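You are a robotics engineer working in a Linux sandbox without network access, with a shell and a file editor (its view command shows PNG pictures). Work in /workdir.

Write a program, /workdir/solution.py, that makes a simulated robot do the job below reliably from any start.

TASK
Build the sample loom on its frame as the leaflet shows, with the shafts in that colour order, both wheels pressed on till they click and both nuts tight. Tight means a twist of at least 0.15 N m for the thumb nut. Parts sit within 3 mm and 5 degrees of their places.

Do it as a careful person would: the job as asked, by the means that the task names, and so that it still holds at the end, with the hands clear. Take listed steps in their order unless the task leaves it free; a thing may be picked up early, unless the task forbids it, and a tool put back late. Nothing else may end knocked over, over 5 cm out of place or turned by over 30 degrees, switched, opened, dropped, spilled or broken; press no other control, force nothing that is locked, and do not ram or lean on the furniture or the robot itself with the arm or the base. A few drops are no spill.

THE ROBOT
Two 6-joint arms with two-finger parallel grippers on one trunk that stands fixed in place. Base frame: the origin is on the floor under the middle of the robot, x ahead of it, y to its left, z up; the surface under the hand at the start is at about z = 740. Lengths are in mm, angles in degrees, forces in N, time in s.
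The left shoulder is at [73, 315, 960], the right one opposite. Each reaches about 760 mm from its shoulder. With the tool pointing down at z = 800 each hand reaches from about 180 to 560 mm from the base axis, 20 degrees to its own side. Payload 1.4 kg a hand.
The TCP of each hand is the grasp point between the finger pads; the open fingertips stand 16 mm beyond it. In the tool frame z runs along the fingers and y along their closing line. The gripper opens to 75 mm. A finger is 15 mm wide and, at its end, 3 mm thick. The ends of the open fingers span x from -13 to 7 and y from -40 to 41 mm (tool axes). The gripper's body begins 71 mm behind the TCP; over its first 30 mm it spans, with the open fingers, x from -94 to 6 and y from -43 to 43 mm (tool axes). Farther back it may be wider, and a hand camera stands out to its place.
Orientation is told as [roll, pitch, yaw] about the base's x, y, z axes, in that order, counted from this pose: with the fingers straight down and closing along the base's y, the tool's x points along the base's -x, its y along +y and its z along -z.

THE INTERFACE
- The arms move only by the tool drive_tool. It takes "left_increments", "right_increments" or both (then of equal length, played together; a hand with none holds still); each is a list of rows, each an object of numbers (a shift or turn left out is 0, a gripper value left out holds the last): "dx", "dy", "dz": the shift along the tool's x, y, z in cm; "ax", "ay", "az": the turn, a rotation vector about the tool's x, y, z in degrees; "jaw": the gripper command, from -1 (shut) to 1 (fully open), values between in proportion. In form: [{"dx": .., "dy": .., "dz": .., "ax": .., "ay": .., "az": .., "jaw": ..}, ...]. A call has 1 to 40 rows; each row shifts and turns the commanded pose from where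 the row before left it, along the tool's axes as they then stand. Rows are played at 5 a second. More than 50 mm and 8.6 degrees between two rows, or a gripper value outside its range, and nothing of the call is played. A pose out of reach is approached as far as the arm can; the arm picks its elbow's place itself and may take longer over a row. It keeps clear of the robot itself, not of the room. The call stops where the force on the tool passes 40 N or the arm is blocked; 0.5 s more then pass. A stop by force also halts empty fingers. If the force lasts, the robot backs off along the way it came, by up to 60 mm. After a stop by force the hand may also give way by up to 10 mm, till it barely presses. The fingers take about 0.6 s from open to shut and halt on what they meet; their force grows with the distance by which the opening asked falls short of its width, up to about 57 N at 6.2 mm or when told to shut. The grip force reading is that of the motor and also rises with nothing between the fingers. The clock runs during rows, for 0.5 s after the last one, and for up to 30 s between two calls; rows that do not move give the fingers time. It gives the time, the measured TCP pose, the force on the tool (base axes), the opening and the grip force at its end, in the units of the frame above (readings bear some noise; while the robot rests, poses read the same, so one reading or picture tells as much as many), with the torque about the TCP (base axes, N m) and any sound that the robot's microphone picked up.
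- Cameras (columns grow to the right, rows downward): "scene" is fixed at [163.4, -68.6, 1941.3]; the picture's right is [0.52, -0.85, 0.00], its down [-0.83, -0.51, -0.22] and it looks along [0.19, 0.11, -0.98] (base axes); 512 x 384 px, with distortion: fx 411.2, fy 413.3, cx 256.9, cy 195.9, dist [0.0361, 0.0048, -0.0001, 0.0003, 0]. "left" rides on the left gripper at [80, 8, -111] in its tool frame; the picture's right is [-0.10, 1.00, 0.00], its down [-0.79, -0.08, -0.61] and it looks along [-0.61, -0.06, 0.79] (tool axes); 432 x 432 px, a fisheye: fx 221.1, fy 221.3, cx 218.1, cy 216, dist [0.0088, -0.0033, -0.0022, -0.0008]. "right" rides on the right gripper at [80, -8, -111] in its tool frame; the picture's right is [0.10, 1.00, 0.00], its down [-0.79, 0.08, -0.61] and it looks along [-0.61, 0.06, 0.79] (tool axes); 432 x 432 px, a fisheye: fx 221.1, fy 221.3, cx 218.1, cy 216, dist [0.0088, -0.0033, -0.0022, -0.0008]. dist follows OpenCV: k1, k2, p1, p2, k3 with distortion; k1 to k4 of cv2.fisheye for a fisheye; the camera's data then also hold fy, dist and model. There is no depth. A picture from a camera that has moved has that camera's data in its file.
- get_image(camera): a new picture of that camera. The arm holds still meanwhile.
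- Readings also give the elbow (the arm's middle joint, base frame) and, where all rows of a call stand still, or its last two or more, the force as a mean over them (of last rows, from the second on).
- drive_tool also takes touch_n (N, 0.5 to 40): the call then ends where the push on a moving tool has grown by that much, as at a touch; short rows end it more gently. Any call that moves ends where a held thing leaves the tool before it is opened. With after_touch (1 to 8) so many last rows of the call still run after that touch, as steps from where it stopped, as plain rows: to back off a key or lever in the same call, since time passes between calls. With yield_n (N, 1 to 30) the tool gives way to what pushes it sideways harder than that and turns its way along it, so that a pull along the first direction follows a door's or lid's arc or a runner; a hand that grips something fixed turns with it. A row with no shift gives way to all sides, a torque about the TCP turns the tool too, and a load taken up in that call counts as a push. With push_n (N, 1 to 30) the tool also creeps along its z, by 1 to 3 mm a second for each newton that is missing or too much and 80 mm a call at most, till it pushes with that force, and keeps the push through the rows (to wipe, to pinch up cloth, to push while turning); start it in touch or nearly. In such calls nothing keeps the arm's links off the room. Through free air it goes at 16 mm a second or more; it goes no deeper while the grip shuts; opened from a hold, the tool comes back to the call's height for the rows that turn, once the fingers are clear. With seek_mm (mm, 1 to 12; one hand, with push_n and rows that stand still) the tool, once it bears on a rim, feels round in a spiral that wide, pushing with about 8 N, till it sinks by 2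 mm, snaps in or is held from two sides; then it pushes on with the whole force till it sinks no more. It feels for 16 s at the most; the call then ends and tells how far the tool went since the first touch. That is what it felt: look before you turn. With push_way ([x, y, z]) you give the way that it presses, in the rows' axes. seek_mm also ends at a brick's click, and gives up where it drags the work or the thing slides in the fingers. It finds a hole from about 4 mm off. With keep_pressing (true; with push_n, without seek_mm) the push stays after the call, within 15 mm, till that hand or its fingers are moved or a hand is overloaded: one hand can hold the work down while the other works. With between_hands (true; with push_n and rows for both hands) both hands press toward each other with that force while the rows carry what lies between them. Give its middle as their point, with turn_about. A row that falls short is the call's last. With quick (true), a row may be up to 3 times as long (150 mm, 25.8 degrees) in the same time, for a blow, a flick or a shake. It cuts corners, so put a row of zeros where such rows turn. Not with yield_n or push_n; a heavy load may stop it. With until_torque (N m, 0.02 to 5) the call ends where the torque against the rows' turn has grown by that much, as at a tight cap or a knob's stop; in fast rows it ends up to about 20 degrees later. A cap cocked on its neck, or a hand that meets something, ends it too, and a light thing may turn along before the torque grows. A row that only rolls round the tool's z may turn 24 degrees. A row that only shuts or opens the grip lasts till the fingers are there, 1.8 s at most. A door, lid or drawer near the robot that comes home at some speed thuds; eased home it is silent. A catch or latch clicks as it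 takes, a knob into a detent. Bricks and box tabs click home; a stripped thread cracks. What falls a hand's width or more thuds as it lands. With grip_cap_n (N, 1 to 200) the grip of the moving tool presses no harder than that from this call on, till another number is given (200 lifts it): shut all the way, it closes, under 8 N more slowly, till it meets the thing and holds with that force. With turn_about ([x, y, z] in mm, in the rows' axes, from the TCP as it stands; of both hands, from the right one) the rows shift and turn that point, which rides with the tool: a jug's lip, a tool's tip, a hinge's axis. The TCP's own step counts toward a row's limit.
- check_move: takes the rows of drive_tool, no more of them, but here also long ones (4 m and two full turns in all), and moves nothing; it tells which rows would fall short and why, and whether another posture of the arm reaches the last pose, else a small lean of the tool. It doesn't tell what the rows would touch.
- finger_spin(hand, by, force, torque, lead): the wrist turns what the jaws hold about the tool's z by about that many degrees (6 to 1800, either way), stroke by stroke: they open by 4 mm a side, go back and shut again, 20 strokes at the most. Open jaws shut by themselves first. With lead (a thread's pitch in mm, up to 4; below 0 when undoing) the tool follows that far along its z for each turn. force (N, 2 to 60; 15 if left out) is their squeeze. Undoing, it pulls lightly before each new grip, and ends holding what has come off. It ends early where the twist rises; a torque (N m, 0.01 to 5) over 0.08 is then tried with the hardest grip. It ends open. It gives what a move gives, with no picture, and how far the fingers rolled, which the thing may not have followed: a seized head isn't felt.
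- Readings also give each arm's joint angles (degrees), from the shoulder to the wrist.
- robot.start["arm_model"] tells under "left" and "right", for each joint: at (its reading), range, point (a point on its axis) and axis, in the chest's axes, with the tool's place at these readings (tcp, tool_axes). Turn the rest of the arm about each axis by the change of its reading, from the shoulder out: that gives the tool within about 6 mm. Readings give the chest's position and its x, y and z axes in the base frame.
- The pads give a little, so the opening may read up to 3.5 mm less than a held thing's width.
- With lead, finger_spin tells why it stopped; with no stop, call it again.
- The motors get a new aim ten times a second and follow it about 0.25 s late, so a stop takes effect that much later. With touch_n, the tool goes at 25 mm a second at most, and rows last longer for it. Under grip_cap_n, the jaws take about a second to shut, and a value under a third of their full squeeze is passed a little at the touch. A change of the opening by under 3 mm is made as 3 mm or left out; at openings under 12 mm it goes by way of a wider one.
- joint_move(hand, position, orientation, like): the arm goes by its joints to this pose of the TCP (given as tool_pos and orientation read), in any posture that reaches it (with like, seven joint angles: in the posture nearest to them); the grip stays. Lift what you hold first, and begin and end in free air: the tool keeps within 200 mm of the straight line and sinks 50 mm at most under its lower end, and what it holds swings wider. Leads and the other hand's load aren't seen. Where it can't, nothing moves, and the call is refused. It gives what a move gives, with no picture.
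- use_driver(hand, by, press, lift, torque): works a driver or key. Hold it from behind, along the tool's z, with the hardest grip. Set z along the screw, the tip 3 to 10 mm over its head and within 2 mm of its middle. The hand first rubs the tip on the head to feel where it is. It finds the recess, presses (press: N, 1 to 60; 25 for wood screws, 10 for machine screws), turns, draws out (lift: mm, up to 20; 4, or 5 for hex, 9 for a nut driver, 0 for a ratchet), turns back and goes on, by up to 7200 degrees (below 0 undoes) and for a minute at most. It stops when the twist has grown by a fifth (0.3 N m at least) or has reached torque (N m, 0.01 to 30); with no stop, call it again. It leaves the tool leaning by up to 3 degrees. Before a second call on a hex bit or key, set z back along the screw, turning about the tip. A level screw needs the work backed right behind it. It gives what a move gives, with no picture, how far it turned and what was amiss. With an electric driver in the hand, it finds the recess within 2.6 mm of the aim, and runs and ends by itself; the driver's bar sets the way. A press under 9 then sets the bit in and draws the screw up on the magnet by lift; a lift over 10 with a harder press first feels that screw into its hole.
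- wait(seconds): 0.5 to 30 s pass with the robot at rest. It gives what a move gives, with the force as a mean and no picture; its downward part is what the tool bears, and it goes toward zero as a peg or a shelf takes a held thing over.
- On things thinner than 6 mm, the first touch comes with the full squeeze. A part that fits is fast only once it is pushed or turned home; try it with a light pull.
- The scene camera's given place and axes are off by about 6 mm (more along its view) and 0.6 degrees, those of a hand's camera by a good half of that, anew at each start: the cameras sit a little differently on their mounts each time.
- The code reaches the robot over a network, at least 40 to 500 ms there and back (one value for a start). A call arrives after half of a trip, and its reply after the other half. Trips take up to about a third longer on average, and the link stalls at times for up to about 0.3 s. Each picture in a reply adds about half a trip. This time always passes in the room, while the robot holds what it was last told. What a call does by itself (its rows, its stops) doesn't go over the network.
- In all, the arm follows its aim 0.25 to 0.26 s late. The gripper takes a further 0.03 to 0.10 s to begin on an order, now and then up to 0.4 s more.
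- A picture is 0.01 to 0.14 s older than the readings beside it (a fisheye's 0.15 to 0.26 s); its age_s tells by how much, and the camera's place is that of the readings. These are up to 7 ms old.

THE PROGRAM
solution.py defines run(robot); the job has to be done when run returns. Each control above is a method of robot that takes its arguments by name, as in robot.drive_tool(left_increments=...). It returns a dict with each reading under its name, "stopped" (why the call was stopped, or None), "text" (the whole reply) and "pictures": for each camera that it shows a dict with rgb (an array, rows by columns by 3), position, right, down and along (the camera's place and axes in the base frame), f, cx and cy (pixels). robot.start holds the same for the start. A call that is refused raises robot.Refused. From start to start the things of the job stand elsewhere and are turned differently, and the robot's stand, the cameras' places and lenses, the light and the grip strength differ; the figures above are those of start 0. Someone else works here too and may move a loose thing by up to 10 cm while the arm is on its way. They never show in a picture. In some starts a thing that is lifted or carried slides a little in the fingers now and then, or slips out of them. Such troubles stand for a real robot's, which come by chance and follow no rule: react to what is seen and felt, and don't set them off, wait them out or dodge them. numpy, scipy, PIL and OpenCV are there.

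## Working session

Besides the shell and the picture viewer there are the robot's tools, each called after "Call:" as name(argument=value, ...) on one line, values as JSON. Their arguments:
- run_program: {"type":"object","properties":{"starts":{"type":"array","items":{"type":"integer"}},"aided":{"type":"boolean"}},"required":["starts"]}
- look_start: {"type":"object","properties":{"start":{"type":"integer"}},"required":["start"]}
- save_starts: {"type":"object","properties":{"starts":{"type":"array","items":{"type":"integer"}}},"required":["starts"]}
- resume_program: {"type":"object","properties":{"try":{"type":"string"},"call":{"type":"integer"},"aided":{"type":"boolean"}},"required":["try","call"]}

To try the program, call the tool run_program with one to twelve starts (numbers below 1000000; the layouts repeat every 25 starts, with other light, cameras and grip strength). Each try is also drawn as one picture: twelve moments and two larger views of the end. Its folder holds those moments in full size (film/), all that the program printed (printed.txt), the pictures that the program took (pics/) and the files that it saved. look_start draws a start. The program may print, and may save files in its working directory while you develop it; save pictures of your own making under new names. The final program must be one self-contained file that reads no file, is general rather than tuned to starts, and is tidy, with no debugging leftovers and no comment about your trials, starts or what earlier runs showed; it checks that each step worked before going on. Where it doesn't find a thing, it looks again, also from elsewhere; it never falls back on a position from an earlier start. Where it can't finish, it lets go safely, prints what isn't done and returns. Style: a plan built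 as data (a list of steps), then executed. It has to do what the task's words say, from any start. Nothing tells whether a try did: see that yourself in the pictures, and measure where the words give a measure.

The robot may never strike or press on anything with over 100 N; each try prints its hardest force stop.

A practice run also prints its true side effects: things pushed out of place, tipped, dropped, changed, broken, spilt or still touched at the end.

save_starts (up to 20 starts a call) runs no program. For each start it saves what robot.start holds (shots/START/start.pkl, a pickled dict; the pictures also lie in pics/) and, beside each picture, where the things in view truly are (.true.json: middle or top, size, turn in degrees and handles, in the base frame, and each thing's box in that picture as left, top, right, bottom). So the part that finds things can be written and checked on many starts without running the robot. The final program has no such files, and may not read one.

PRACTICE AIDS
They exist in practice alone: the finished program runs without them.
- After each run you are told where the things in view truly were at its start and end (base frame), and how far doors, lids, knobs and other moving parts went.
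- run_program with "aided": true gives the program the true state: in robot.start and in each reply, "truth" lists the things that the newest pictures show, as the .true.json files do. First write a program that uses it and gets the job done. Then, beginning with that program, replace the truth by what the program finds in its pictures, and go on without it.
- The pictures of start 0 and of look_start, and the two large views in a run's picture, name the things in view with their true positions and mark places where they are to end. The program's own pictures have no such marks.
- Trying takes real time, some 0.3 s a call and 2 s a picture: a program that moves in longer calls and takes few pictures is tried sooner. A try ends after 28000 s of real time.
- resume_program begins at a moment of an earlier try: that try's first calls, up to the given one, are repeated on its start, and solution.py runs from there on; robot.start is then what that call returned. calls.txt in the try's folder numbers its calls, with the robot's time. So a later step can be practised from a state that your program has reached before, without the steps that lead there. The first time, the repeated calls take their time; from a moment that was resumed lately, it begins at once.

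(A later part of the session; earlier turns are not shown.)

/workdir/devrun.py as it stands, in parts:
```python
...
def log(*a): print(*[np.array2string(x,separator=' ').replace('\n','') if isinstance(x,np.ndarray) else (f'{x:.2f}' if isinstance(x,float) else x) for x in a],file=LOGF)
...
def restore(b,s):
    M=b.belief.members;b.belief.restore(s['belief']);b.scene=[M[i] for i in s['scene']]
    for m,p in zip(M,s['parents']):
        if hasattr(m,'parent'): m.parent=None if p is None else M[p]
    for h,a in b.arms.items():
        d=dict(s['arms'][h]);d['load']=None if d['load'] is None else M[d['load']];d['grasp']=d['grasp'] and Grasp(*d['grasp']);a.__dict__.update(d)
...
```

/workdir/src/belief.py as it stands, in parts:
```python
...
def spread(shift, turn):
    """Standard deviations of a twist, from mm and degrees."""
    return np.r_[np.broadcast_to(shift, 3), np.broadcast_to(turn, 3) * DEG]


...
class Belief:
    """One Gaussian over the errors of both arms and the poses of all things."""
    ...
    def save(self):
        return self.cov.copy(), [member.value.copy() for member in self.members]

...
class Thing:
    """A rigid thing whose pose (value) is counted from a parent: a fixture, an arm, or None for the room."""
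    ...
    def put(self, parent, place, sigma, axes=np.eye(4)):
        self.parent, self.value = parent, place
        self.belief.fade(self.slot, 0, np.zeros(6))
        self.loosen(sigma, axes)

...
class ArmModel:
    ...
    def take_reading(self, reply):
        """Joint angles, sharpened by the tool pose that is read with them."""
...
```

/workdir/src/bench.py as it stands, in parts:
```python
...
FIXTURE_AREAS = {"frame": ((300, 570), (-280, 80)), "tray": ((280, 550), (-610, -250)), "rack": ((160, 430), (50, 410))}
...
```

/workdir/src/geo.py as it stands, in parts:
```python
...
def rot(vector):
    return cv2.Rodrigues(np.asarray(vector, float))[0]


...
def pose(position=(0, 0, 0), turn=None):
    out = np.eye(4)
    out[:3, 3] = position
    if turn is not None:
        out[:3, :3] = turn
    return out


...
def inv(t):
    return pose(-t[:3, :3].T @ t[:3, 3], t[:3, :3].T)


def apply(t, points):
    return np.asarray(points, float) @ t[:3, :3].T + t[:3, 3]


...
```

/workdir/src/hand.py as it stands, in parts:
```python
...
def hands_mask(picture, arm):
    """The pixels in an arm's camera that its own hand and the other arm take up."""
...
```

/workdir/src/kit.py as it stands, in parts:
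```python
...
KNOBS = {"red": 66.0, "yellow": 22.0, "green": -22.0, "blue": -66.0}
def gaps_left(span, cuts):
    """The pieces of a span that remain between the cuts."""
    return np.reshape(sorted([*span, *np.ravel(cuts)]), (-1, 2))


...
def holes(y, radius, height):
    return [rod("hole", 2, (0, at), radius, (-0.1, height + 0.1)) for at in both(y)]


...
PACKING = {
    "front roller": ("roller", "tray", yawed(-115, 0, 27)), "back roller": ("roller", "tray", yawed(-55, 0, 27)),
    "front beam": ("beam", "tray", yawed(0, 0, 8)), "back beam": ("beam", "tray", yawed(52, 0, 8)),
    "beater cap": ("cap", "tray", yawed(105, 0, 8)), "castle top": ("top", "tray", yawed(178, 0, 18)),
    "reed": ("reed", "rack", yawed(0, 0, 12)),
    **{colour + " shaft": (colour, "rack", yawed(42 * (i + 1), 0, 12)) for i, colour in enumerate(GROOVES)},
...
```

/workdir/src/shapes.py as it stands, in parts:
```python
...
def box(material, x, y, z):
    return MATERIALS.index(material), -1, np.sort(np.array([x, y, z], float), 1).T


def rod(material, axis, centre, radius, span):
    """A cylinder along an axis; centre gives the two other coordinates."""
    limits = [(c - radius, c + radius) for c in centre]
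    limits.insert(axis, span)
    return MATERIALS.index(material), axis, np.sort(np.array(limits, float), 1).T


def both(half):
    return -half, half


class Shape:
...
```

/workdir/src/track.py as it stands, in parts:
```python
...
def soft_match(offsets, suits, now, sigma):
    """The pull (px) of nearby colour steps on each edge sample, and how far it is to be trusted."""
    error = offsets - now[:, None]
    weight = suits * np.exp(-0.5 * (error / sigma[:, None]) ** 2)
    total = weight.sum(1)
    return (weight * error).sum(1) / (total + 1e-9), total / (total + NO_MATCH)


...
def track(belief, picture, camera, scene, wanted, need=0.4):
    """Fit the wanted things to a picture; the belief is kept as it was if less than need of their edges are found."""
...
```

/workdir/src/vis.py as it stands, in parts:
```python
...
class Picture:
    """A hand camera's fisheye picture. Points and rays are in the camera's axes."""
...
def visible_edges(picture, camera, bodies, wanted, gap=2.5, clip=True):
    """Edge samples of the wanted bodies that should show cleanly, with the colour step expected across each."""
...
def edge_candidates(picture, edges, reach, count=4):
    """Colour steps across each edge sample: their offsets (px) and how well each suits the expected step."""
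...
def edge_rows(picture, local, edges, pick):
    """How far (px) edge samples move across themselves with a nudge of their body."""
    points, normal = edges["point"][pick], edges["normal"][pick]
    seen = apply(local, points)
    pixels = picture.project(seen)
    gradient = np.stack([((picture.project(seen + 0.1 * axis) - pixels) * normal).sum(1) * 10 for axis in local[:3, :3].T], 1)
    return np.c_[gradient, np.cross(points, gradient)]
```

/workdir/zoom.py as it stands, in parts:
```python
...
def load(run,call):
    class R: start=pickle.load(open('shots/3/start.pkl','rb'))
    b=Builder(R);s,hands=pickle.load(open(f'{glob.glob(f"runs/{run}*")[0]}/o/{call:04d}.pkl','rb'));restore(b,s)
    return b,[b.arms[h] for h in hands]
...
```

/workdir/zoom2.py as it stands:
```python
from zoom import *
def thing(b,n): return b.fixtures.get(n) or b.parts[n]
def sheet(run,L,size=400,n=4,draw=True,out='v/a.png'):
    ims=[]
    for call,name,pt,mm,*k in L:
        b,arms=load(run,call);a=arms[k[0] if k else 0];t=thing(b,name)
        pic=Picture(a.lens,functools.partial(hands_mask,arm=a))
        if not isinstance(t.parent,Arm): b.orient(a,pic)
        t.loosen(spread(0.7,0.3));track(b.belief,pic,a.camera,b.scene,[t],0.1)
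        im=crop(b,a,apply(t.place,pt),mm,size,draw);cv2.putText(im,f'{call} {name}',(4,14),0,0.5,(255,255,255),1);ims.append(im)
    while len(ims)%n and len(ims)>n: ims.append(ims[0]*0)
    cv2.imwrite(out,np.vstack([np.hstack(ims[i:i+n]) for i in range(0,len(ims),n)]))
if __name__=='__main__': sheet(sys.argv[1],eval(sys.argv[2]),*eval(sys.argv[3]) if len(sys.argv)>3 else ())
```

View /workdir/v/a.png

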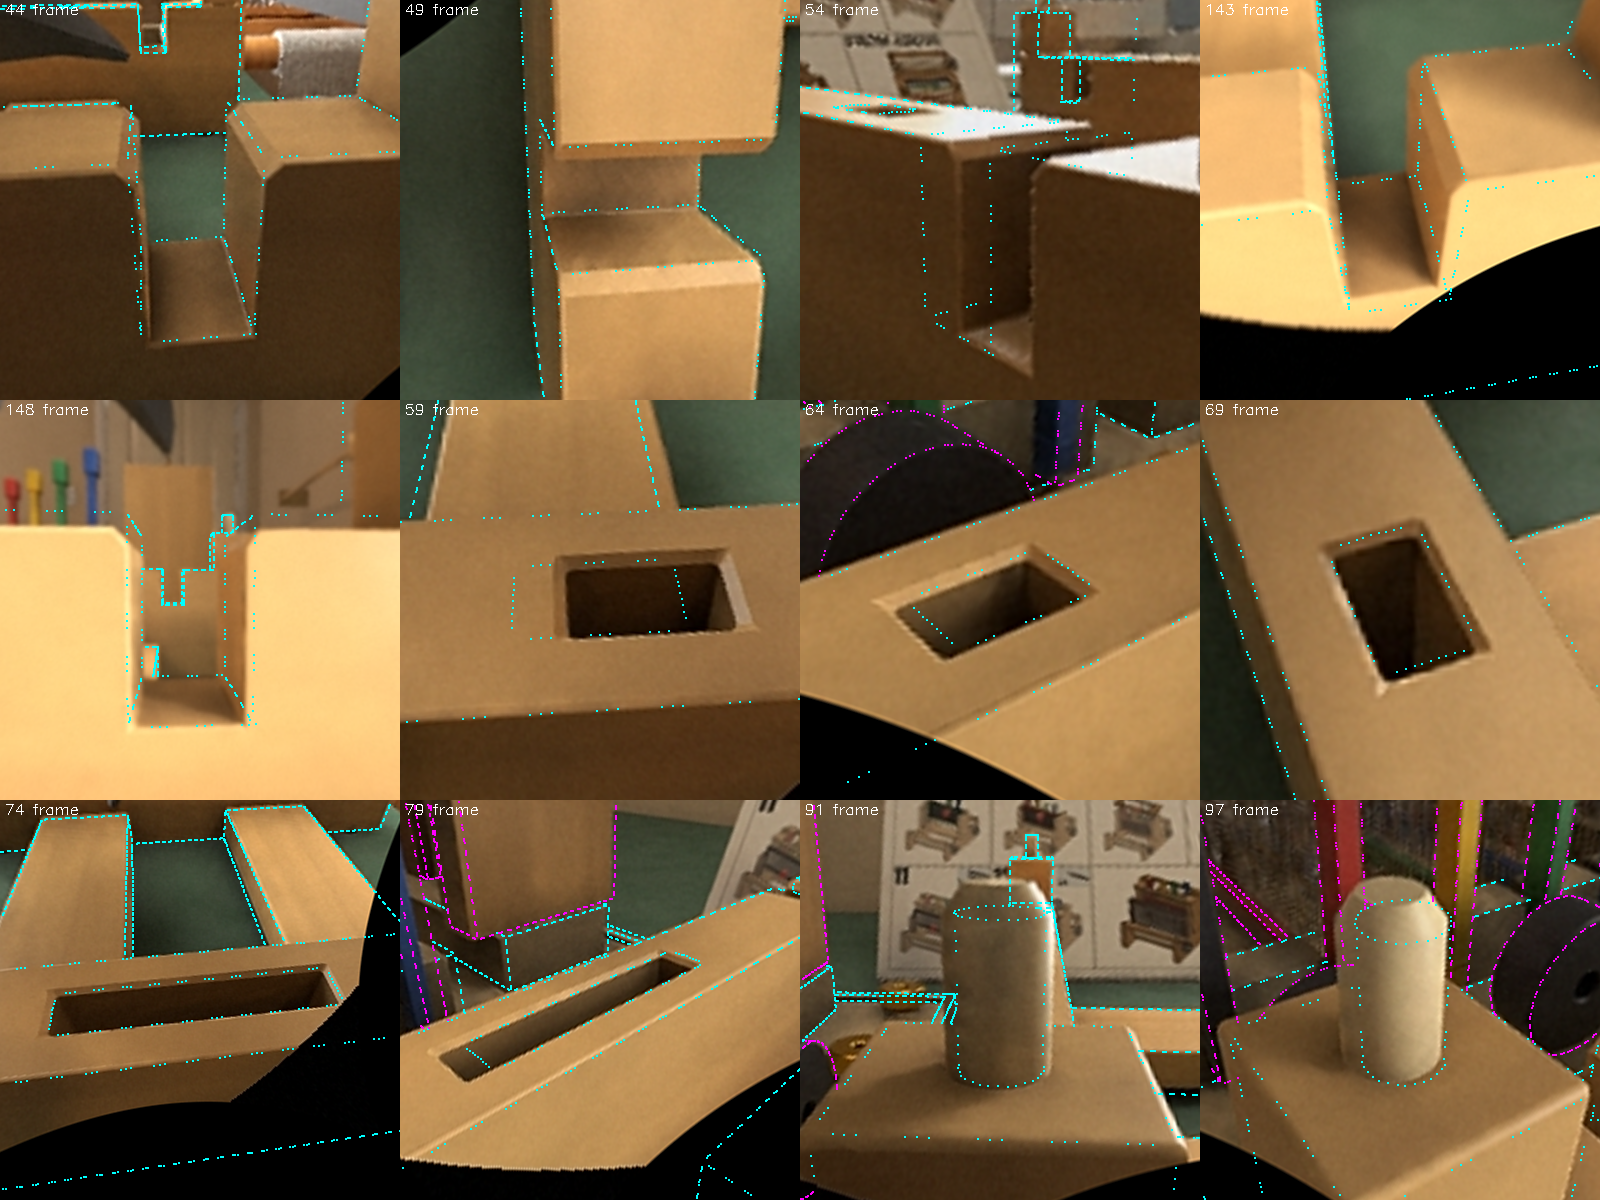

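```bash
cd /workdir && python3 zoom2.py 015 "[(103,'right post',(0,0,155),24),(108,'right post',(0,0,155),20),(113,'right post',(0,0,150),30),(119,'right post',(0,-8,145),40),(125,'right post',(0,0,150),36),(131,'right beater arm',(0,0,98),22),(154,'front roller',(0,-125,0),24),(159,'front roller',(0,-128,0),22),(164,'front roller',(0,-125,0),26),(169,'front beam',(0,113,18),16),(181,'beater cap',(0,117,18),16),(191,'castle top',(0,113,12),18)]"; cat pm.py | head -40; cat fitdims.py
```

```text
import sys; sys.path.insert(0,'/workdir/src')
from vis import *
import json,os
D=dict(f_z0=0,t_z0=0,f_len=160,f_in=101,f_out=125,f_h=72,f_blk=137,f_top=96,f_px=148.5,f_py=113,f_pr=4,f_ph=14,f_s0=103,f_s1=117,f_sz=50,
 f_m0=-76,f_m1=-60,f_M0=-6,f_M1=46,f_my0=108.5,f_my1=117.5,f_b0=-90,f_b1=-30,f_b2=42,f_b3=102,f_bz=20,
 t_x0=-143,t_x1=235,t_y=147,t_rim=5,t_h=14,t_fl=8,t_c0=-136,t_c1=-34,t_cy0=104,t_cy1=120,t_ch=28,t_cs=7.5,t_rz=27,t_tz=18,t_topx=178,t_capx=105,
 r_r=14,r_l=99,r_cr=15,r_cl=84,r_ar=6,r_a1=127,r_a0=-128,r_sr=4.5,r_s=-140,
 b_hy=113,b_hr=4.6,c_h=18,c_hy=117,c_hr=4.5,c_kx=7,c_ky=40,k_wx=37,k_wy=88,k_hy=113,k_hr=3.5,
 p_top=181,p_sh=38,p_g0=4.5,p_g1=13.5,p_g2=22.5,p_g3=31.5,p_gy=-4,p_sy=0,p_sr=2.5,
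 a_top=132,a_sh=38,a_g=4.5,a_gy=-4,a_py=4,a_pr=3.5,
 s_t=4,s_h=101,s_bar=12,s_side=12,s_bot=12,s_st=8,s_sx=4,s_kz=166,s_kw=14,s_y0=69,s_y1=23,s_y2=-23,s_y3=-69,
 d_bar=10,d_side=12,
 g_x0=-30,g_x1=300,g_y0=-168,g_y1=120,g_rim=5,g_h=14,g_fl=8,g_cx0=-12,g_cx1=180,g_cy0=76,g_cy1=96,g_ch=38,g_px=246,g_py0=88,g_py1=-77,g_ay0=33,g_ay1=-22,
 g_sx=34,g_sy0=-90,g_sy1=101,g_sh=36,g_wx0=21,g_wx1=98,g_wy=-140,g_wz=32,g_nx=180,g_ny=-140,n_r=13,n_h=10,n_z=12,n_hr=3,w_hr=5)
if os.path.exists('/workdir/dims.json'): D.update(json.load(open('/workdir/dims.json')))
def tray_base(x,y,rim,h,fl,z0):
    return [box('tray',x,y,(z0,fl)),box('tray',(x[0],x[0]+rim),y,(fl,h)),box('tray',(x[1]-rim,x[1]),y,(fl,h)),
            box('tray',x,(y[0],y[0]+rim),(fl,h)),box('tray',x,(y[1]-rim,y[1]),(fl,h))]
def solids(D):
    class d: pass
    d.__dict__
    for k,v in D.items(): setattr(d,k,v)
    S={}
    f=[]
    for s in (-1,1):
        y=(s*d.f_in,s*d.f_out)
        f+=[box('wood',both(d.f_len),y,(d.f_z0,d.f_sz))]
        f+=[box('wood',x,y,(d.f_sz,d.f_h)) for x in ((-d.f_len,-d.f_s1),(-d.f_s0,d.f_m0),(d.f_m1,d.f_M0),(d.f_M1,d.f_s0),(d.f_s1,d.f_len))]
        for x in ((d.f_m0,d.f_m1),(d.f_M0,d.f_M1)):
            f+=[box('wood',x,(s*d.f_in,s*d.f_my0),(d.f_sz,d.f_h)),box('wood',x,(s*d.f_my1,s*d.f_out),(d.f_sz,d.f_h)),box('hole',x,(s*d.f_my0,s*d.f_my1),(d.f_sz,d.f_h-0.1))]
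        for e in (-1,1):
            f+=[box('wood',(e*d.f_blk,e*d.f_len),y,(d.f_h,d.f_top)),rod('peg',2,(e*d.f_px,s*d.f_py),d.f_pr,(d.f_top,d.f_top+d.f_ph))]
    f+=[box('wood',x,both(d.f_in),(d.f_z0,d.f_bz)) for x in ((d.f_b0,d.f_b1),(d.f_b2,d.f_b3))]
    S['frame']=f
    t=tray_base((d.t_x0,d.t_x1),both(d.t_y),d.t_rim,d.t_h,d.t_fl,d.t_z0)
    for s in (-1,1):
        t+=[box('tray',x,(s*d.t_cy0,s*d.t_cy1),(d.t_fl,d.t_ch)) for x in ((d.t_c0,-115-d.t_cs),(-115+d.t_cs,-55-d.t_cs),(-55+d.t_cs,d.t_c1))]
    S['tray']=t
    S['roller']=[rod('cloth',1,(0,0),d.r_cr,both(d.r_cl)),rod('wood',1,(0,0),d.r_r,both(d.r_l)),rod('steel',1,(0,0),d.r_ar,(d.r_a0,d.r_a1)),rod('steel',1,(0,0),d.r_sr,(d.r_s,d.r_a0))]
    S['beam']=[box('wood',both(11),both(125),(0,18))]+[rod('hole',2,(0,y),d.b_hr,(-0.1,18.1)) for y in both(d.b_hy)]
from pm import *
import pickle,time
def softpick(off,suit,cur,sg,floor=0.03):
    e=off-cur[:,None]; l=suit*np.exp(-0.5*(e/sg)**2); s=l.sum(1)
    return (l*e).sum(1)/(s+1e-9), s/(s+floor)
L=pickle.load(open('runs/006_start3/log.pkl','rb'))
if os.path.exists('fit.pkl'): C,FX=pickle.load(open('fit.pkl','rb'))
else:
    C,_=pickle.load(open('runs/006_start3/sfm.pkl','rb'))
    FX=dict(frame=yawed(434,-103,740),tray=yawed(404,-446,740),rack=yawed(284,240,740,-0.7))
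use=[i for i in range(len(L)) if i not in (24,25,26,6,41)]
K=np.zeros((2,4))
def lens(i):
    p=dict(L[i][2]);k=K[int(L[i][0]=='right')];p['f']+=k[0];p['fy']+=k[0];p['cx']+=k[1];p['cy']+=k[2];p['dist']=p['dist']+np.array([k[3]/200,0,0,0]);return p
KNOWN=dict(t_fl=8,t_rz=27,t_tz=18,g_wz=32,t_topx=178,t_capx=105,g_px=246,g_py0=88,g_py1=-77,g_ay0=33,g_ay1=-22,g_wx0=21,g_wy=-140,g_fl=8)
D.update(KNOWN)
keys=list(D);D0=dict(D)
for sg,free in eval(sys.argv[1]):
    t0=time.time()
    P={i:Picture(lens(i),handmask(L[i][0])) for i in use}
    S,B=solids(D); SH={k:Shape(v) for k,v in S.items()}
    var=[]
    for k in keys:
        S2,B2=solids({**D,k:D[k]+0.01})
        var.append([(np.array([s[2] for s in S2[b[0]]])-np.array([s[2] for s in S[b[0]]]),b[2][:3,:3].T@(b2[2]-b[2])[:3,3]) for b,b2 in zip(B,B2)])
    dS=[np.array([v[n][0] for v in var])*100 for n in range(len(B))]; dT=[np.array([v[n][1] for v in var])*100 for n in range(len(B))]
    bodies=[(SH[s],FX[f]@T) for s,f,T in B]
    nk=len(keys);N=nk+9+6*len(use)+8;rows=[]
    for ii,i in enumerate(use):
        E=visible_edges(P[i],C[i],bodies,range(len(B)))
        off,suit=edge_candidates(P[i],E,max(3,int(3*sg)))
        J=np.zeros((len(off),nk+15))
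        for n,(sh,T) in enumerate(bodies):
            pk=np.flatnonzero(E['body']==n)
            if not len(pk): continue
            r,j=edge_rows(P[i],inv(C[i])@T,E,pk); g=j[:,:3]; row=E['row'][pk]; k=row[:,0].astype(int)
            dp=dS[n][:,k,0]*(1-row[:,1:4])+dS[n][:,k,1]*row[:,1:4]+dT[n][:,None]
            J[pk,:nk]=(dp*g).sum(2).T
            gw=g@T[:3,:3].T; pw=apply(T,E['point'][pk]); f=list(FX).index(B[n][1])
            J[pk,nk+3*f:nk+3*f+3]=np.c_[gw[:,:2],np.cross(pw-FX[B[n][1]][:3,3],gw)[:,2]]
            J[pk,nk+9:]=-np.c_[gw,np.cross(pw-C[i][:3,3],gw)]
        q=E['pixel']-P[i].centre;qn=(q*E['normal']).sum(1);J=np.c_[J,qn/221,E['normal'],qn*(q*q).sum(1)/221**2/200]
        rows.append((np.r_[np.arange(nk+9),nk+9+6*ii+np.arange(6),N-8+4*(L[i][0]=='right')+np.arange(4)],J,off,suit,E['range']))
    x=np.zeros(N)
    for it in range(4):
        pr=np.r_[[1/(3 if free else 0.001)**2]*nk,[1/25,1/25,1/.02**2]*3,([1/25]*3+[1/.02**2]*3)*len(use),[1/4]*8]
        pr[[keys.index(k) for k in KNOWN]]=1e6
        pr[nk+3:nk+6]=1e6
        H=np.diag(pr);g=-pr*x;st=[];sw=[]
        for ix,J,off,suit,rg in rows:
            e,w=softpick(off,suit,J@x[ix],sg); st.append(np.sqrt((w*e*e).sum()/w.sum())); sw.append(w.mean()); w=w/sg**2/4
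            H[np.ix_(ix,ix)]+=J.T@(J*w[:,None]);g[ix]+=J.T@(w*e)
        x+=np.linalg.solve(H,g)*1.3
    for k,v in zip(keys,x): D[k]+=v
    for f,k in enumerate(FX): e=x[nk+3*f:nk+3*f+3]; FX[k]=pose(FX[k][:3,3]+[e[0],e[1],0],rot(Z*e[2])@FX[k][:3,:3])
    for ii,i in enumerate(use): e=x[nk+9+6*ii:][:6]; C[i]=pose(C[i][:3,3]+e[:3],rot(e[3:])@C[i][:3,:3])
    K+=x[-8:].reshape(2,4)
    print(K.round(2).ravel(),sg,np.mean(st).round(3),np.mean(sw).round(3),round(time.time()-t0,1))
sd=np.sqrt(np.diag(np.linalg.inv(H)))
print('  '.join(f'{k}={D[k]:.1f}'+('?' if sd[i]>0.25 else '') for i,k in enumerate(keys)))
for k,T in FX.items(): print(k,T[:3,3].round(1),(rotvec(T[:3,:3])[2]/DEG).round(2))
json.dump(D,open('dims.json','w'));pickle.dump((C,FX),open('fit.pkl','wb'))Traceback (most recent call last):
  File "/workdir/zoom2.py", line 13, in <module>
    if __name__=='__main__': sheet(sys.argv[1],eval(sys.argv[2]),*eval(sys.argv[3]) if len(sys.argv)>3 else ())
                             ~~~~~^^^^^^^^^^^^^^^^^^^^^^^^^^^^^^^^^^^^^^^^^^^^^^^^^^^^^^^^^^^^^^^^^^^^^^^^^^^^^
  File "/workdir/zoom2.py", line 9, in sheet
    t.loosen(spread(0.7,0.3));track(b.belief,pic,a.camera,b.scene,[t],0.1)
                              ~~~~~^^^^^^^^^^^^^^^^^^^^^^^^^^^^^^^^^^^^^^^
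  File "/workdir/src/track.py", line 79, in track
    edges, shifts, rows, gain = linearised(belief, picture, camera, scene, wanted)
                                ~~~~~~~~~~^^^^^^^^^^^^^^^^^^^^^^^^^^^^^^^^^^^^^^^^
  File "/workdir/src/track.py", line 54, in linearised
    edges = visible_edges(picture, camera.place, [(t.shape, t.place) for t in scene], [scene.index(t) for t in wanted])
                                                                                       ~~~~~~~~~~~^^^
ValueError: <belief.Thing object at 0x7f8626e60bd0> is not in list
```

View /workdir/v/a.png

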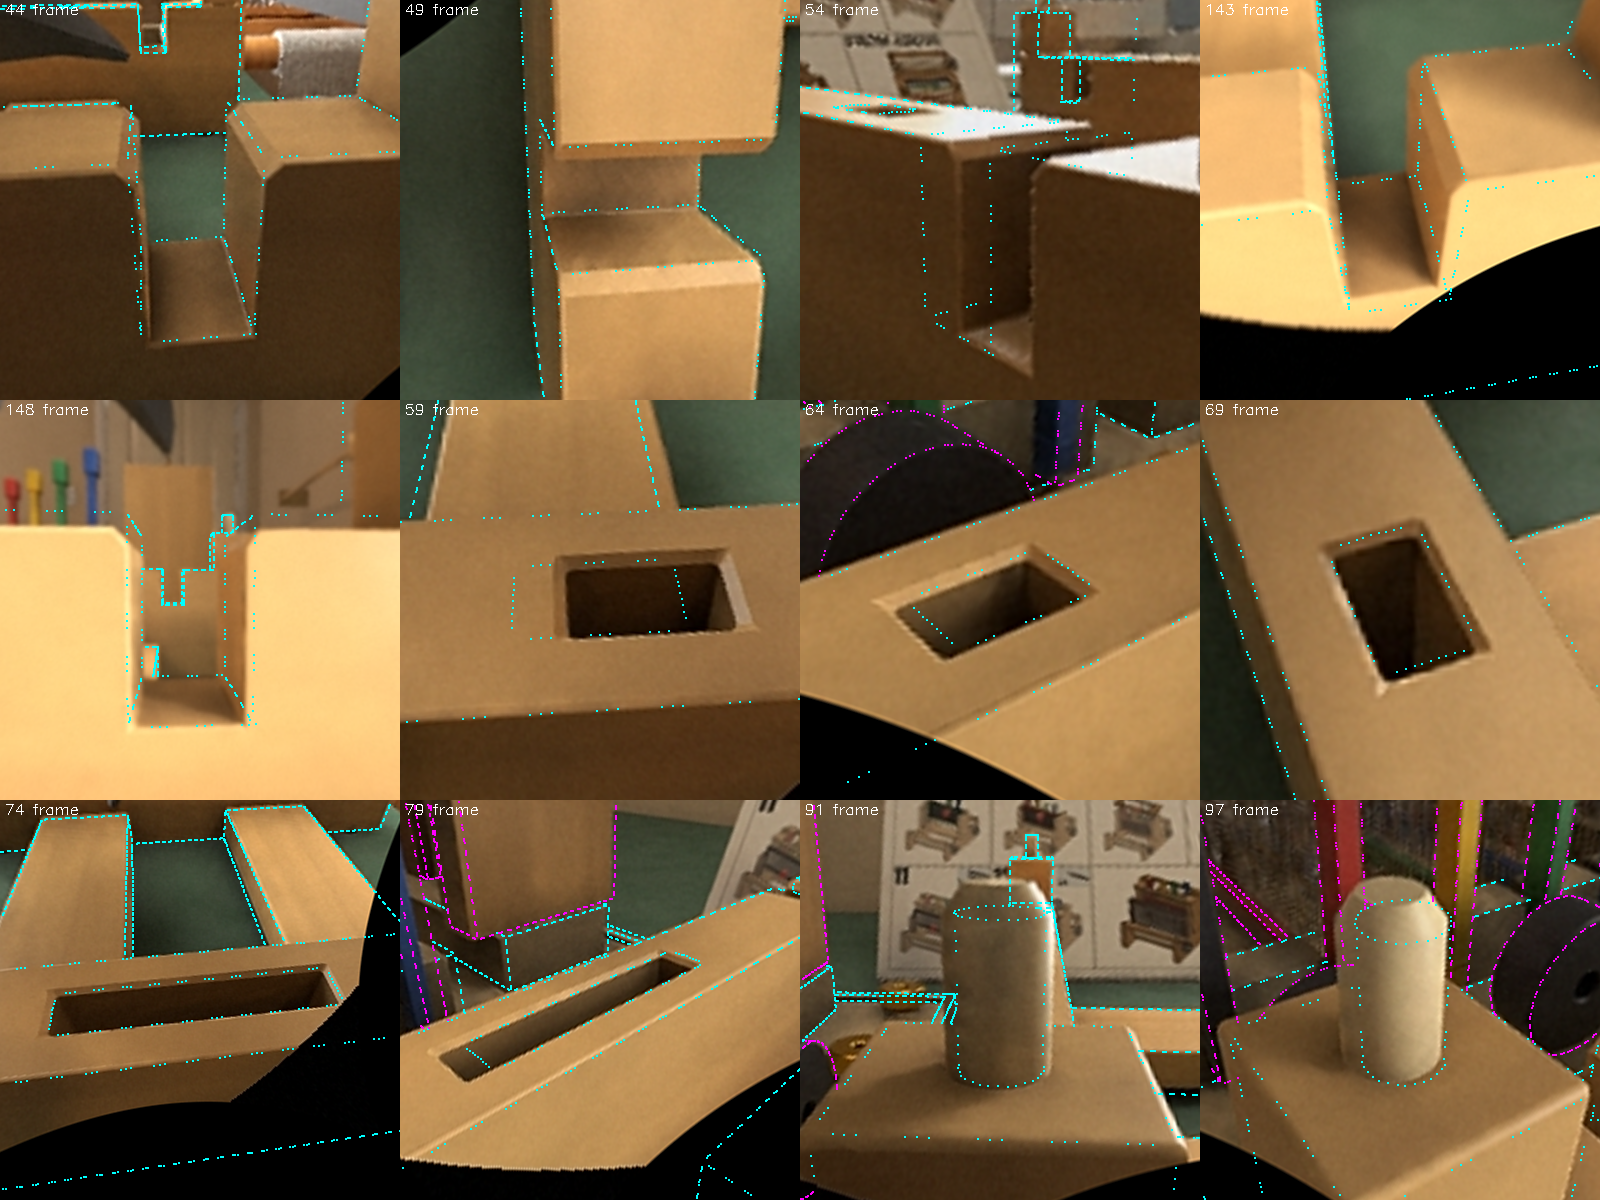

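```bash
cd /workdir && sed -i 's/t=thing(b,name)$/t=thing(b,name);b.scene+=[t]*(t not in b.scene)/' zoom2.py && python3 zoom2.py 015 "[(103,'right post',(0,0,155),24),(108,'right post',(0,0,155),20),(113,'right post',(0,0,150),30),(119,'right post',(0,-8,145),40),(125,'right post',(0,0,150),36),(131,'right beater arm',(0,0,98),22),(154,'front roller',(0,-125,0),24),(159,'front roller',(0,-128,0),22),(164,'front roller',(0,-125,0),26),(169,'front beam',(0,113,18),16),(181,'beater cap',(0,117,18),16),(191,'castle top',(0,113,12),18)]" && echo ok
```

```text
ok
```

View /workdir/v/a.png

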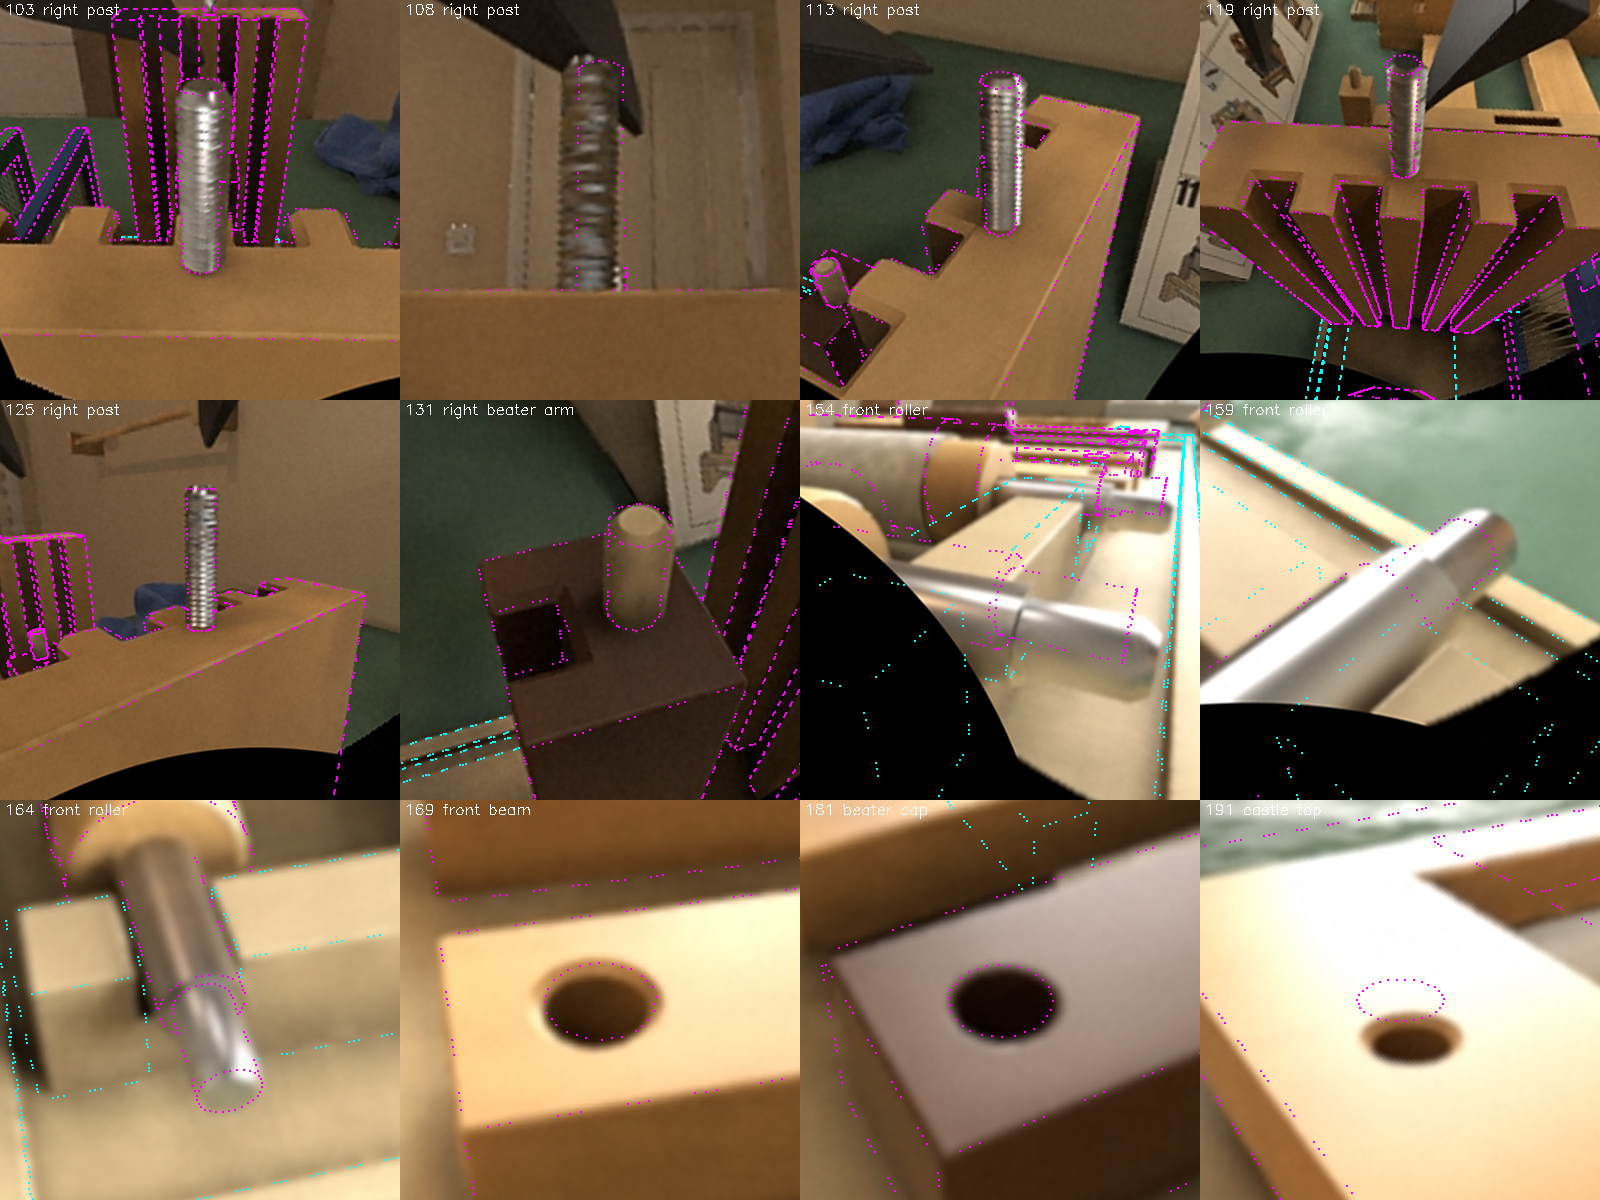

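```bash
cd /workdir && cat > ba.py <<'E'
from zoom import *
import json,time
D=dict(f_z0=4,f_len=160,f_in=101,f_out=125,f_h=76,f_blk=138,f_top=100,f_px=149,f_py=113,f_pr=4,f_ph=14,f_s0=105.5,f_s1=118.5,f_S0=105.5,f_S1=118.5,f_sz=52,
 f_m0=-77.5,f_m1=-62.5,f_M0=-7.5,f_M1=43.5,f_my0=108.5,f_my1=117.5,f_b0=-90,f_b1=-30,f_b2=42,f_b3=102,f_bz=24,
 t_x0=-146.3,t_x1=238.3,t_y=150,t_rim=6,t_h=12,t_c0=-137.5,t_c1=-34.5,t_cy0=105,t_cy1=121,t_ch=30,t_cs=6.5,t_k0=132,t_k1=224,t_ky0=91,t_ky1=99,
 r_r=14,r_l=99.5,r_cr=15,r_cl=86,r_ar=6,r_a1=127,r_a0=-127,r_sr=5,r_s=-141,b_hy=113,b_hr=4.6,c_hy=117,c_hr=4.1,c_kx=6,c_ky=39,k_wx=38,k_wy=87,k_hy=113,k_hr=3.8,
 p_h=145,p_g=4.5,p_g0=9,p_g1=27,p_gy=-4,p_sy=0,p_sr=3,p_sh=24,a_h=95,a_g=4.5,a_gy=-4,a_py=4,a_pr=3.5,a_ph=13,
 s_t=4,s_h=100,s_bar=13,s_in=96,s_out=108,s_st=8,s_kz=164,s_kw=12,s_kt=7,s_y0=66,s_y1=22,d_h=93,d_bar=13,d_in=96,
 g_x0=-27,g_x1=303,g_y0=-167.3,g_y1=123.4,g_rim=6,g_h=12,g_cx0=-17,g_cx1=185,g_cy0=80,g_cy1=100,g_ch=38,g_s0=213,g_s1=279,g_sy0=-95,g_sy1=106,g_sh=36,w_hr=5,w_r=24,w_t=9)
if os.path.exists('dims2.json'): D.update(json.load(open('dims2.json')))
def floor(x,y,rim,h): return [box('tray',x,y,(0,8))]+[box('tray',r,y,(8,h)) for r in ((x[0],x[0]+rim),(x[1]-rim,x[1]))]+[box('tray',x,r,(8,h)) for r in ((y[0],y[0]+rim),(y[1]-rim,y[1]))]
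def solids(D):
    d=type('d',(),D);S={}
    f=[box('wood',x,both(d.f_in),(d.f_z0,d.f_bz)) for x in ((d.f_b0,d.f_b1),(d.f_b2,d.f_b3))]
    for s in (-1,1):
        y=(s*d.f_in,s*d.f_out);z=(d.f_sz,d.f_h)
        f+=[box('wood',both(d.f_len),y,(d.f_z0,d.f_sz))]+[box('wood',x,y,z) for x in ((-d.f_len,-d.f_s1),(-d.f_s0,d.f_m0),(d.f_m1,d.f_M0),(d.f_M1,d.f_S0),(d.f_S1,d.f_len))]
        for x in ((d.f_m0,d.f_m1),(d.f_M0,d.f_M1)):
            f+=[box('wood',x,(s*d.f_in,s*d.f_my0),z),box('wood',x,(s*d.f_my1,s*d.f_out),z),box('hole',x,(s*d.f_my0,s*d.f_my1),(d.f_sz,d.f_h-0.1))]
        for e in (-1,1): f+=[box('wood',(e*d.f_blk,e*d.f_len),y,(d.f_h,d.f_top)),rod('peg',2,(e*d.f_px,s*d.f_py),d.f_pr,(d.f_top,d.f_top+d.f_ph))]
    S['frame']=f
    S['tray']=floor((d.t_x0,d.t_x1),both(d.t_y),d.t_rim,d.t_h)+[box('tray',x,(s*d.t_cy0,s*d.t_cy1),(8,d.t_ch)) for s in (-1,1) for x in ((d.t_c0,-115-d.t_cs),(-115+d.t_cs,-55-d.t_cs),(-55+d.t_cs,d.t_c1))]+[box('tray',(d.t_k0,d.t_k1),(s*d.t_ky0,s*d.t_ky1),(8,18)) for s in (-1,1)]
    S['rack']=floor((d.g_x0,d.g_x1),(d.g_y0,d.g_y1),d.g_rim,d.g_h)+[box('tray',(d.g_cx0,d.g_cx1),(s*d.g_cy0,s*d.g_cy1),(8,d.g_ch)) for s in (-1,1)]+[box('tray',(d.g_s0,d.g_s1),(d.g_sy0,d.g_sy1),(8,d.g_sh))]
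    S['roller']=[rod('cloth',1,(0,0),d.r_cr,both(d.r_cl)),rod('wood',1,(0,0),d.r_r,both(d.r_l)),rod('steel',1,(0,0),d.r_ar,(d.r_a0,d.r_a1)),rod('steel',1,(0,0),d.r_sr,(d.r_s,d.r_a0))]
    S['beam']=[box('wood',both(11),both(125),(0,18))]+holes(d.b_hy,d.b_hr,18)
    S['cap']=[box('dark',both(12),both(128),(0,18)),box('dark',both(d.c_kx),both(d.c_ky),(18,34))]+holes(d.c_hy,d.c_hr,18)
    S['top']=[box('wood',(s*d.k_wx,s*51),both(128),(0,12)) for s in (-1,1)]+[box('wood',both(d.k_wx),(s*d.k_wy,s*128),(0,12)) for s in (-1,1)]+holes(d.k_hy,d.k_hr,12)
    def gr(m,half,h,G,g,gy): return [box(m,both(half),(gy,12),(0,h))]+[box(m,x,(-12,gy),(0,h)) for x in gaps_left(both(half),[x+np.array(both(g)) for x in G])]
    S['post']=gr('wood',44,d.p_h,[-d.p_g1,-d.p_g0,d.p_g0,d.p_g1],d.p_g,d.p_gy)+[rod('steel',2,(0,d.p_sy),d.p_sr,(d.p_h,d.p_h+d.p_sh))]
    S['arm']=gr('dark',13,d.a_h,[0],d.a_g,d.a_gy)+[rod('peg',2,(0,d.a_py),d.a_pr,(d.a_h,d.a_h+d.a_ph))]
    def sash(m,h,bar,i): return [box(m,both(d.s_t),both(d.s_out),z) for z in ((0,bar),(h-bar,h))]+[box(m,both(d.s_t),(s*i,s*d.s_out),(bar,h-bar)) for s in (-1,1)]+[box('wires',both(.3),both(i),(bar,h-bar))]
    S['reed']=sash('black',d.d_h,d.d_bar,d.d_in)
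    for c,y in zip(KNOBS,(d.s_y0,d.s_y1,-d.s_y1,-d.s_y0)): S[c]=sash(c,d.s_h,d.s_bar,d.s_in)+[box(c,both(d.s_t),(y-d.s_st,y+d.s_st),(d.s_h,d.s_kz)),box(c,both(d.s_kt),(y-d.s_kw,y+d.s_kw),(d.s_kz,188))]
    S['wheel']=[rod('black',1,(0,0),d.w_r,both(d.w_t)),rod('hole',1,(0,0),d.w_hr,both(d.w_t+.1))]
    return S
B=[(k,k,np.eye(4)) for k in FIXTURE_AREAS]+[v for n,v in PACKING.items() if 'nut' not in n]
def views():
    V=[]
    for run in ('013','015'):
        for f in sorted(glob.glob(f'runs/{run}*/o/*.pkl')):
            c=int(f[-8:-4])
            if run=='013' and c>47: continue
            b,(a,)=load(run,c);V.append(dict(id=(run,c),world=0,hand=a.hand,lens=a.lens,mask=hands_mask(Picture(a.lens),a),C=a.camera.place,q=a.q,play=a.play_state))
    FX=[{k:t.place for k,t in b.fixtures.items()}]
    L=pickle.load(open('runs/006_start3/log.pkl','rb'));C,F=pickle.load(open('fit.pkl','rb'));FX.append(F)
    for i,(h,r,p) in enumerate(L):
        if i not in (24,25,26,6,41):
            for o in b.arms.values(): o.take_reading(r)
            V.append(dict(id=('006',i),world=1,hand=h,lens=p,mask=hands_mask(Picture(p),b.arms[h]),C=C[i]))
    return V,FX
def relock(v,bodies,sig):
    bel=Belief();T=[Thing(bel,'x',s,None,p,spread(0.2,0.05)) for s,p in bodies];cam=Thing(bel,'c',None,None,v['C'],sig);p=Picture(v['lens'],lambda _:v['mask'])
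    sv=bel.save();best=None
    for k in (0.3,1,2):
        bel.restore(sv);cam.put(None,v['C'],sig*k);f=track(bel,p,cam,T,T,0)
        if best is None or f.share>best[0]+0.02: best=f.share,cam.place
    v['share'],v['C']=best
if __name__=='__main__':
  V,FX=pickle.load(open('ba.pkl','rb')) if os.path.exists('ba.pkl') else views()
  keys=list(D)
  for sg in eval(sys.argv[1]):
    t0=time.time();S=solids(D);SH={k:Shape(v,3.0) for k,v in S.items()}
    W=[[(SH[s],F[f]@T) for s,f,T in B] for F in FX]
    if sg==0:
        for v in V:
            if v['world']==0: relock(v,W[0],spread(2.5,0.6));print(v['id'][1],round(v['share'],2),end='; ')
        continue
    var=[solids({**D,k:D[k]+0.01}) for k in keys]
    dS={s:np.array([np.array([x[2] for x in v[s]])-np.array([x[2] for x in S[s]]) for v in var])*100 for s in S}
    nk=len(keys);N=nk+18+6*len(V);rows=[]
    for ii,v in enumerate(V):
        if v.get('share',1)<0.45: continue
        P=Picture(v['lens'],lambda _:v['mask']);bodies=W[v['world']];C=v['C']
        E=visible_edges(P,C,bodies,range(len(B)));off,suit=edge_candidates(P,E,max(3,int(5*sg)));J=np.zeros((len(off),nk+15))
        for n,(sh,T) in enumerate(bodies):
            pk=np.flatnonzero(E['body']==n)
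            if not len(pk): continue
            g=edge_rows(P,inv(C)@T,E,pk)[:,:3];row=E['row'][pk];k=row[:,0].astype(int);d=dS[B[n][0]]
            J[pk,:nk]=((d[:,k,0]*(1-row[:,1:4])+d[:,k,1]*row[:,1:4])*g).sum(2).T
            gw=g@T[:3,:3].T;pw=apply(T,E['point'][pk]);f=list(FIXTURE_AREAS).index(B[n][1])
            J[pk,nk+3*f:nk+3*f+3]=np.c_[gw[:,:2],np.cross(pw-FX[v['world']][B[n][1]][:3,3],gw)[:,2]];J[pk,nk+9:]=-np.c_[gw,np.cross(pw-C[:3,3],gw)]
        rows.append((np.r_[np.arange(nk),nk+9*v['world']+np.arange(9),nk+18+6*ii+np.arange(6)],J,off,suit,sg*np.hypot(1,0.4*221/E['range'])))
    x=np.zeros(N)
    for it in range(4):
        pr=np.r_[[1/2**2]*nk,([1/25,1/25,1/.02**2]+[1e6]*3+[1/25,1/25,1/.02**2])*2,([1/25]*3+[1/.02**2]*3)*len(V)];H=np.diag(pr);g=-pr*x;sw=[]
        for ix,J,off,suit,s in rows:
            e,w=soft_match(off,suit,J@x[ix],s);sw.append(w.mean());w=w/s**2/4;H[np.ix_(ix,ix)]+=J.T@(J*w[:,None]);g[ix]+=J.T@(w*e)
        x+=np.linalg.solve(H,g)*1.3
    for k,e in zip(keys,x): D[k]+=e
    for w,F in enumerate(FX):
        for f,k in enumerate(FIXTURE_AREAS): e=x[nk+9*w+3*f:][:3];F[k]=pose(F[k][:3,3]+[e[0],e[1],0],rot(Z*e[2])@F[k][:3,:3])
    for ii,v in enumerate(V): e=x[nk+18+6*ii:][:6];v['C']=pose(v['C'][:3,3]+e[:3],rot(e[3:])@v['C'][:3,:3])
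    print(sg,np.mean(sw).round(3),round(time.time()-t0))
  sd=np.sqrt(np.diag(np.linalg.inv(H)))
  print('  '.join(f'{k}={D[k]:.1f}'+('?' if sd[i]>0.25 else '') for i,k in enumerate(keys)))
  json.dump(D,open('dims2.json','w'));pickle.dump((V,FX),open('ba.pkl','wb'))
E
rm -f ba.pkl dims2.json; time python3 ba.py "[0,1.0,0.7,0,0.7,0.5,0.5]"
```

```text
6 0.69; 9 0.66; 12 0.7; 15 0.57; 18 0.62; 21 0.53; 25 0.73; 28 0.74; 31 0.79; 34 0.72; 37 0.7; 40 0.7; 44 0.59; 47 0.57; 44 0.51; 49 0.57; 54 0.76; 59 0.54; 64 0.76; 69 0.66; 74 0.6; 79 0.79; 85 0.75; 91 0.68; 97 0.7; 103 0.78; 108 0.86; 113 0.65; 119 0.62; 125 0.71; 131 0.62; 136 0.66; 143 0.64; 148 0.81; 154 0.58; 159 0.36; 164 0.57; 169 0.5; 175 0.81; 181 0.51; 186 0.79; 191 0.53; 197 0.77; 1.0 0.779 9
0.7 0.747 9
6 0.7; 9 0.7; 12 0.69; 15 0.58; 18 0.63; 21 0.52; 25 0.74; 28 0.75; 31 0.79; 34 0.73; 37 0.72; 40 0.73; 44 0.59; 47 0.56; 44 0.49; 49 0.59; 54 0.78; 59 0.57; 64 0.76; 69 0.68; 74 0.63; 79 0.78; 85 0.75; 91 0.7; 97 0.74; 103 0.76; 108 0.81; 113 0.69; 119 0.63; 125 0.75; 131 0.61; 136 0.72; 143 0.71; 148 0.87; 154 0.59; 159 0.36; 164 0.56; 169 0.46; 175 0.84; 181 0.51; 186 0.75; 191 0.51; 197 0.79; 0.7 0.749 10
0.5 0.718 9
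0.5 0.718 10
f_z0=4.1  f_len=159.7  f_in=101.0  f_out=124.9  f_h=75.1  f_blk=138.1  f_top=100.3  f_px=149.0  f_py=113.1  f_pr=3.7  f_ph=13.7  f_s0=105.5  f_s1=118.4  f_S0=101.0  f_S1=114.1  f_sz=52.2  f_m0=-77.5  f_m1=-62.3  f_M0=-7.4  f_M1=43.4  f_my0=108.6  f_my1=117.2  f_b0=-89.5  f_b1=-30.1  f_b2=41.1  f_b3=100.2  f_bz=25.2  t_x0=-146.3  t_x1=238.4  t_y=150.1  t_rim=6.0  t_h=11.8  t_c0=-135.6  t_c1=-36.0  t_cy0=105.1  t_cy1=121.0  t_ch=29.7  t_cs=7.1  t_k0=131.2?  t_k1=226.2?  t_ky0=86.5  t_ky1=99.7?  r_r=13.6  r_l=101.6  r_cr=15.3  r_cl=87.1  r_ar=5.6  r_a1=127.1  r_a0=-126.1  r_sr=4.4  r_s=-139.4  b_hy=112.9  b_hr=4.1  c_hy=116.9  c_hr=3.9  c_kx=6.8  c_ky=38.0  k_wx=37.8  k_wy=89.4  k_hy=112.6  k_hr=3.7  p_h=144.9  p_g=4.7  p_g0=9.0  p_g1=27.0  p_gy=-3.6  p_sy=-0.3  p_sr=2.7  p_sh=23.0  a_h=95.0  a_g=4.9  a_gy=-4.3  a_py=3.9  a_pr=3.2  a_ph=12.0  s_t=3.8  s_h=100.1  s_bar=13.4  s_in=96.1  s_out=107.8  s_st=7.8  s_kz=163.6  s_kw=12.1  s_kt=6.2  s_y0=66.1  s_y1=22.0  d_h=93.1  d_bar=13.4  d_in=95.7?  g_x0=-27.1  g_x1=303.1  g_y0=-167.2  g_y1=123.2  g_rim=5.9  g_h=11.8  g_cx0=-16.9  g_cx1=184.9  g_cy0=80.2  g_cy1=99.9  g_ch=37.7  g_s0=213.2  g_s1=279.2  g_sy0=-94.9  g_sy1=106.1  g_sh=35.2  w_hr=4.7  w_r=23.2  w_t=8.9
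real	1m42.206s
user	2m24.568s
sys	0m1.426s
```

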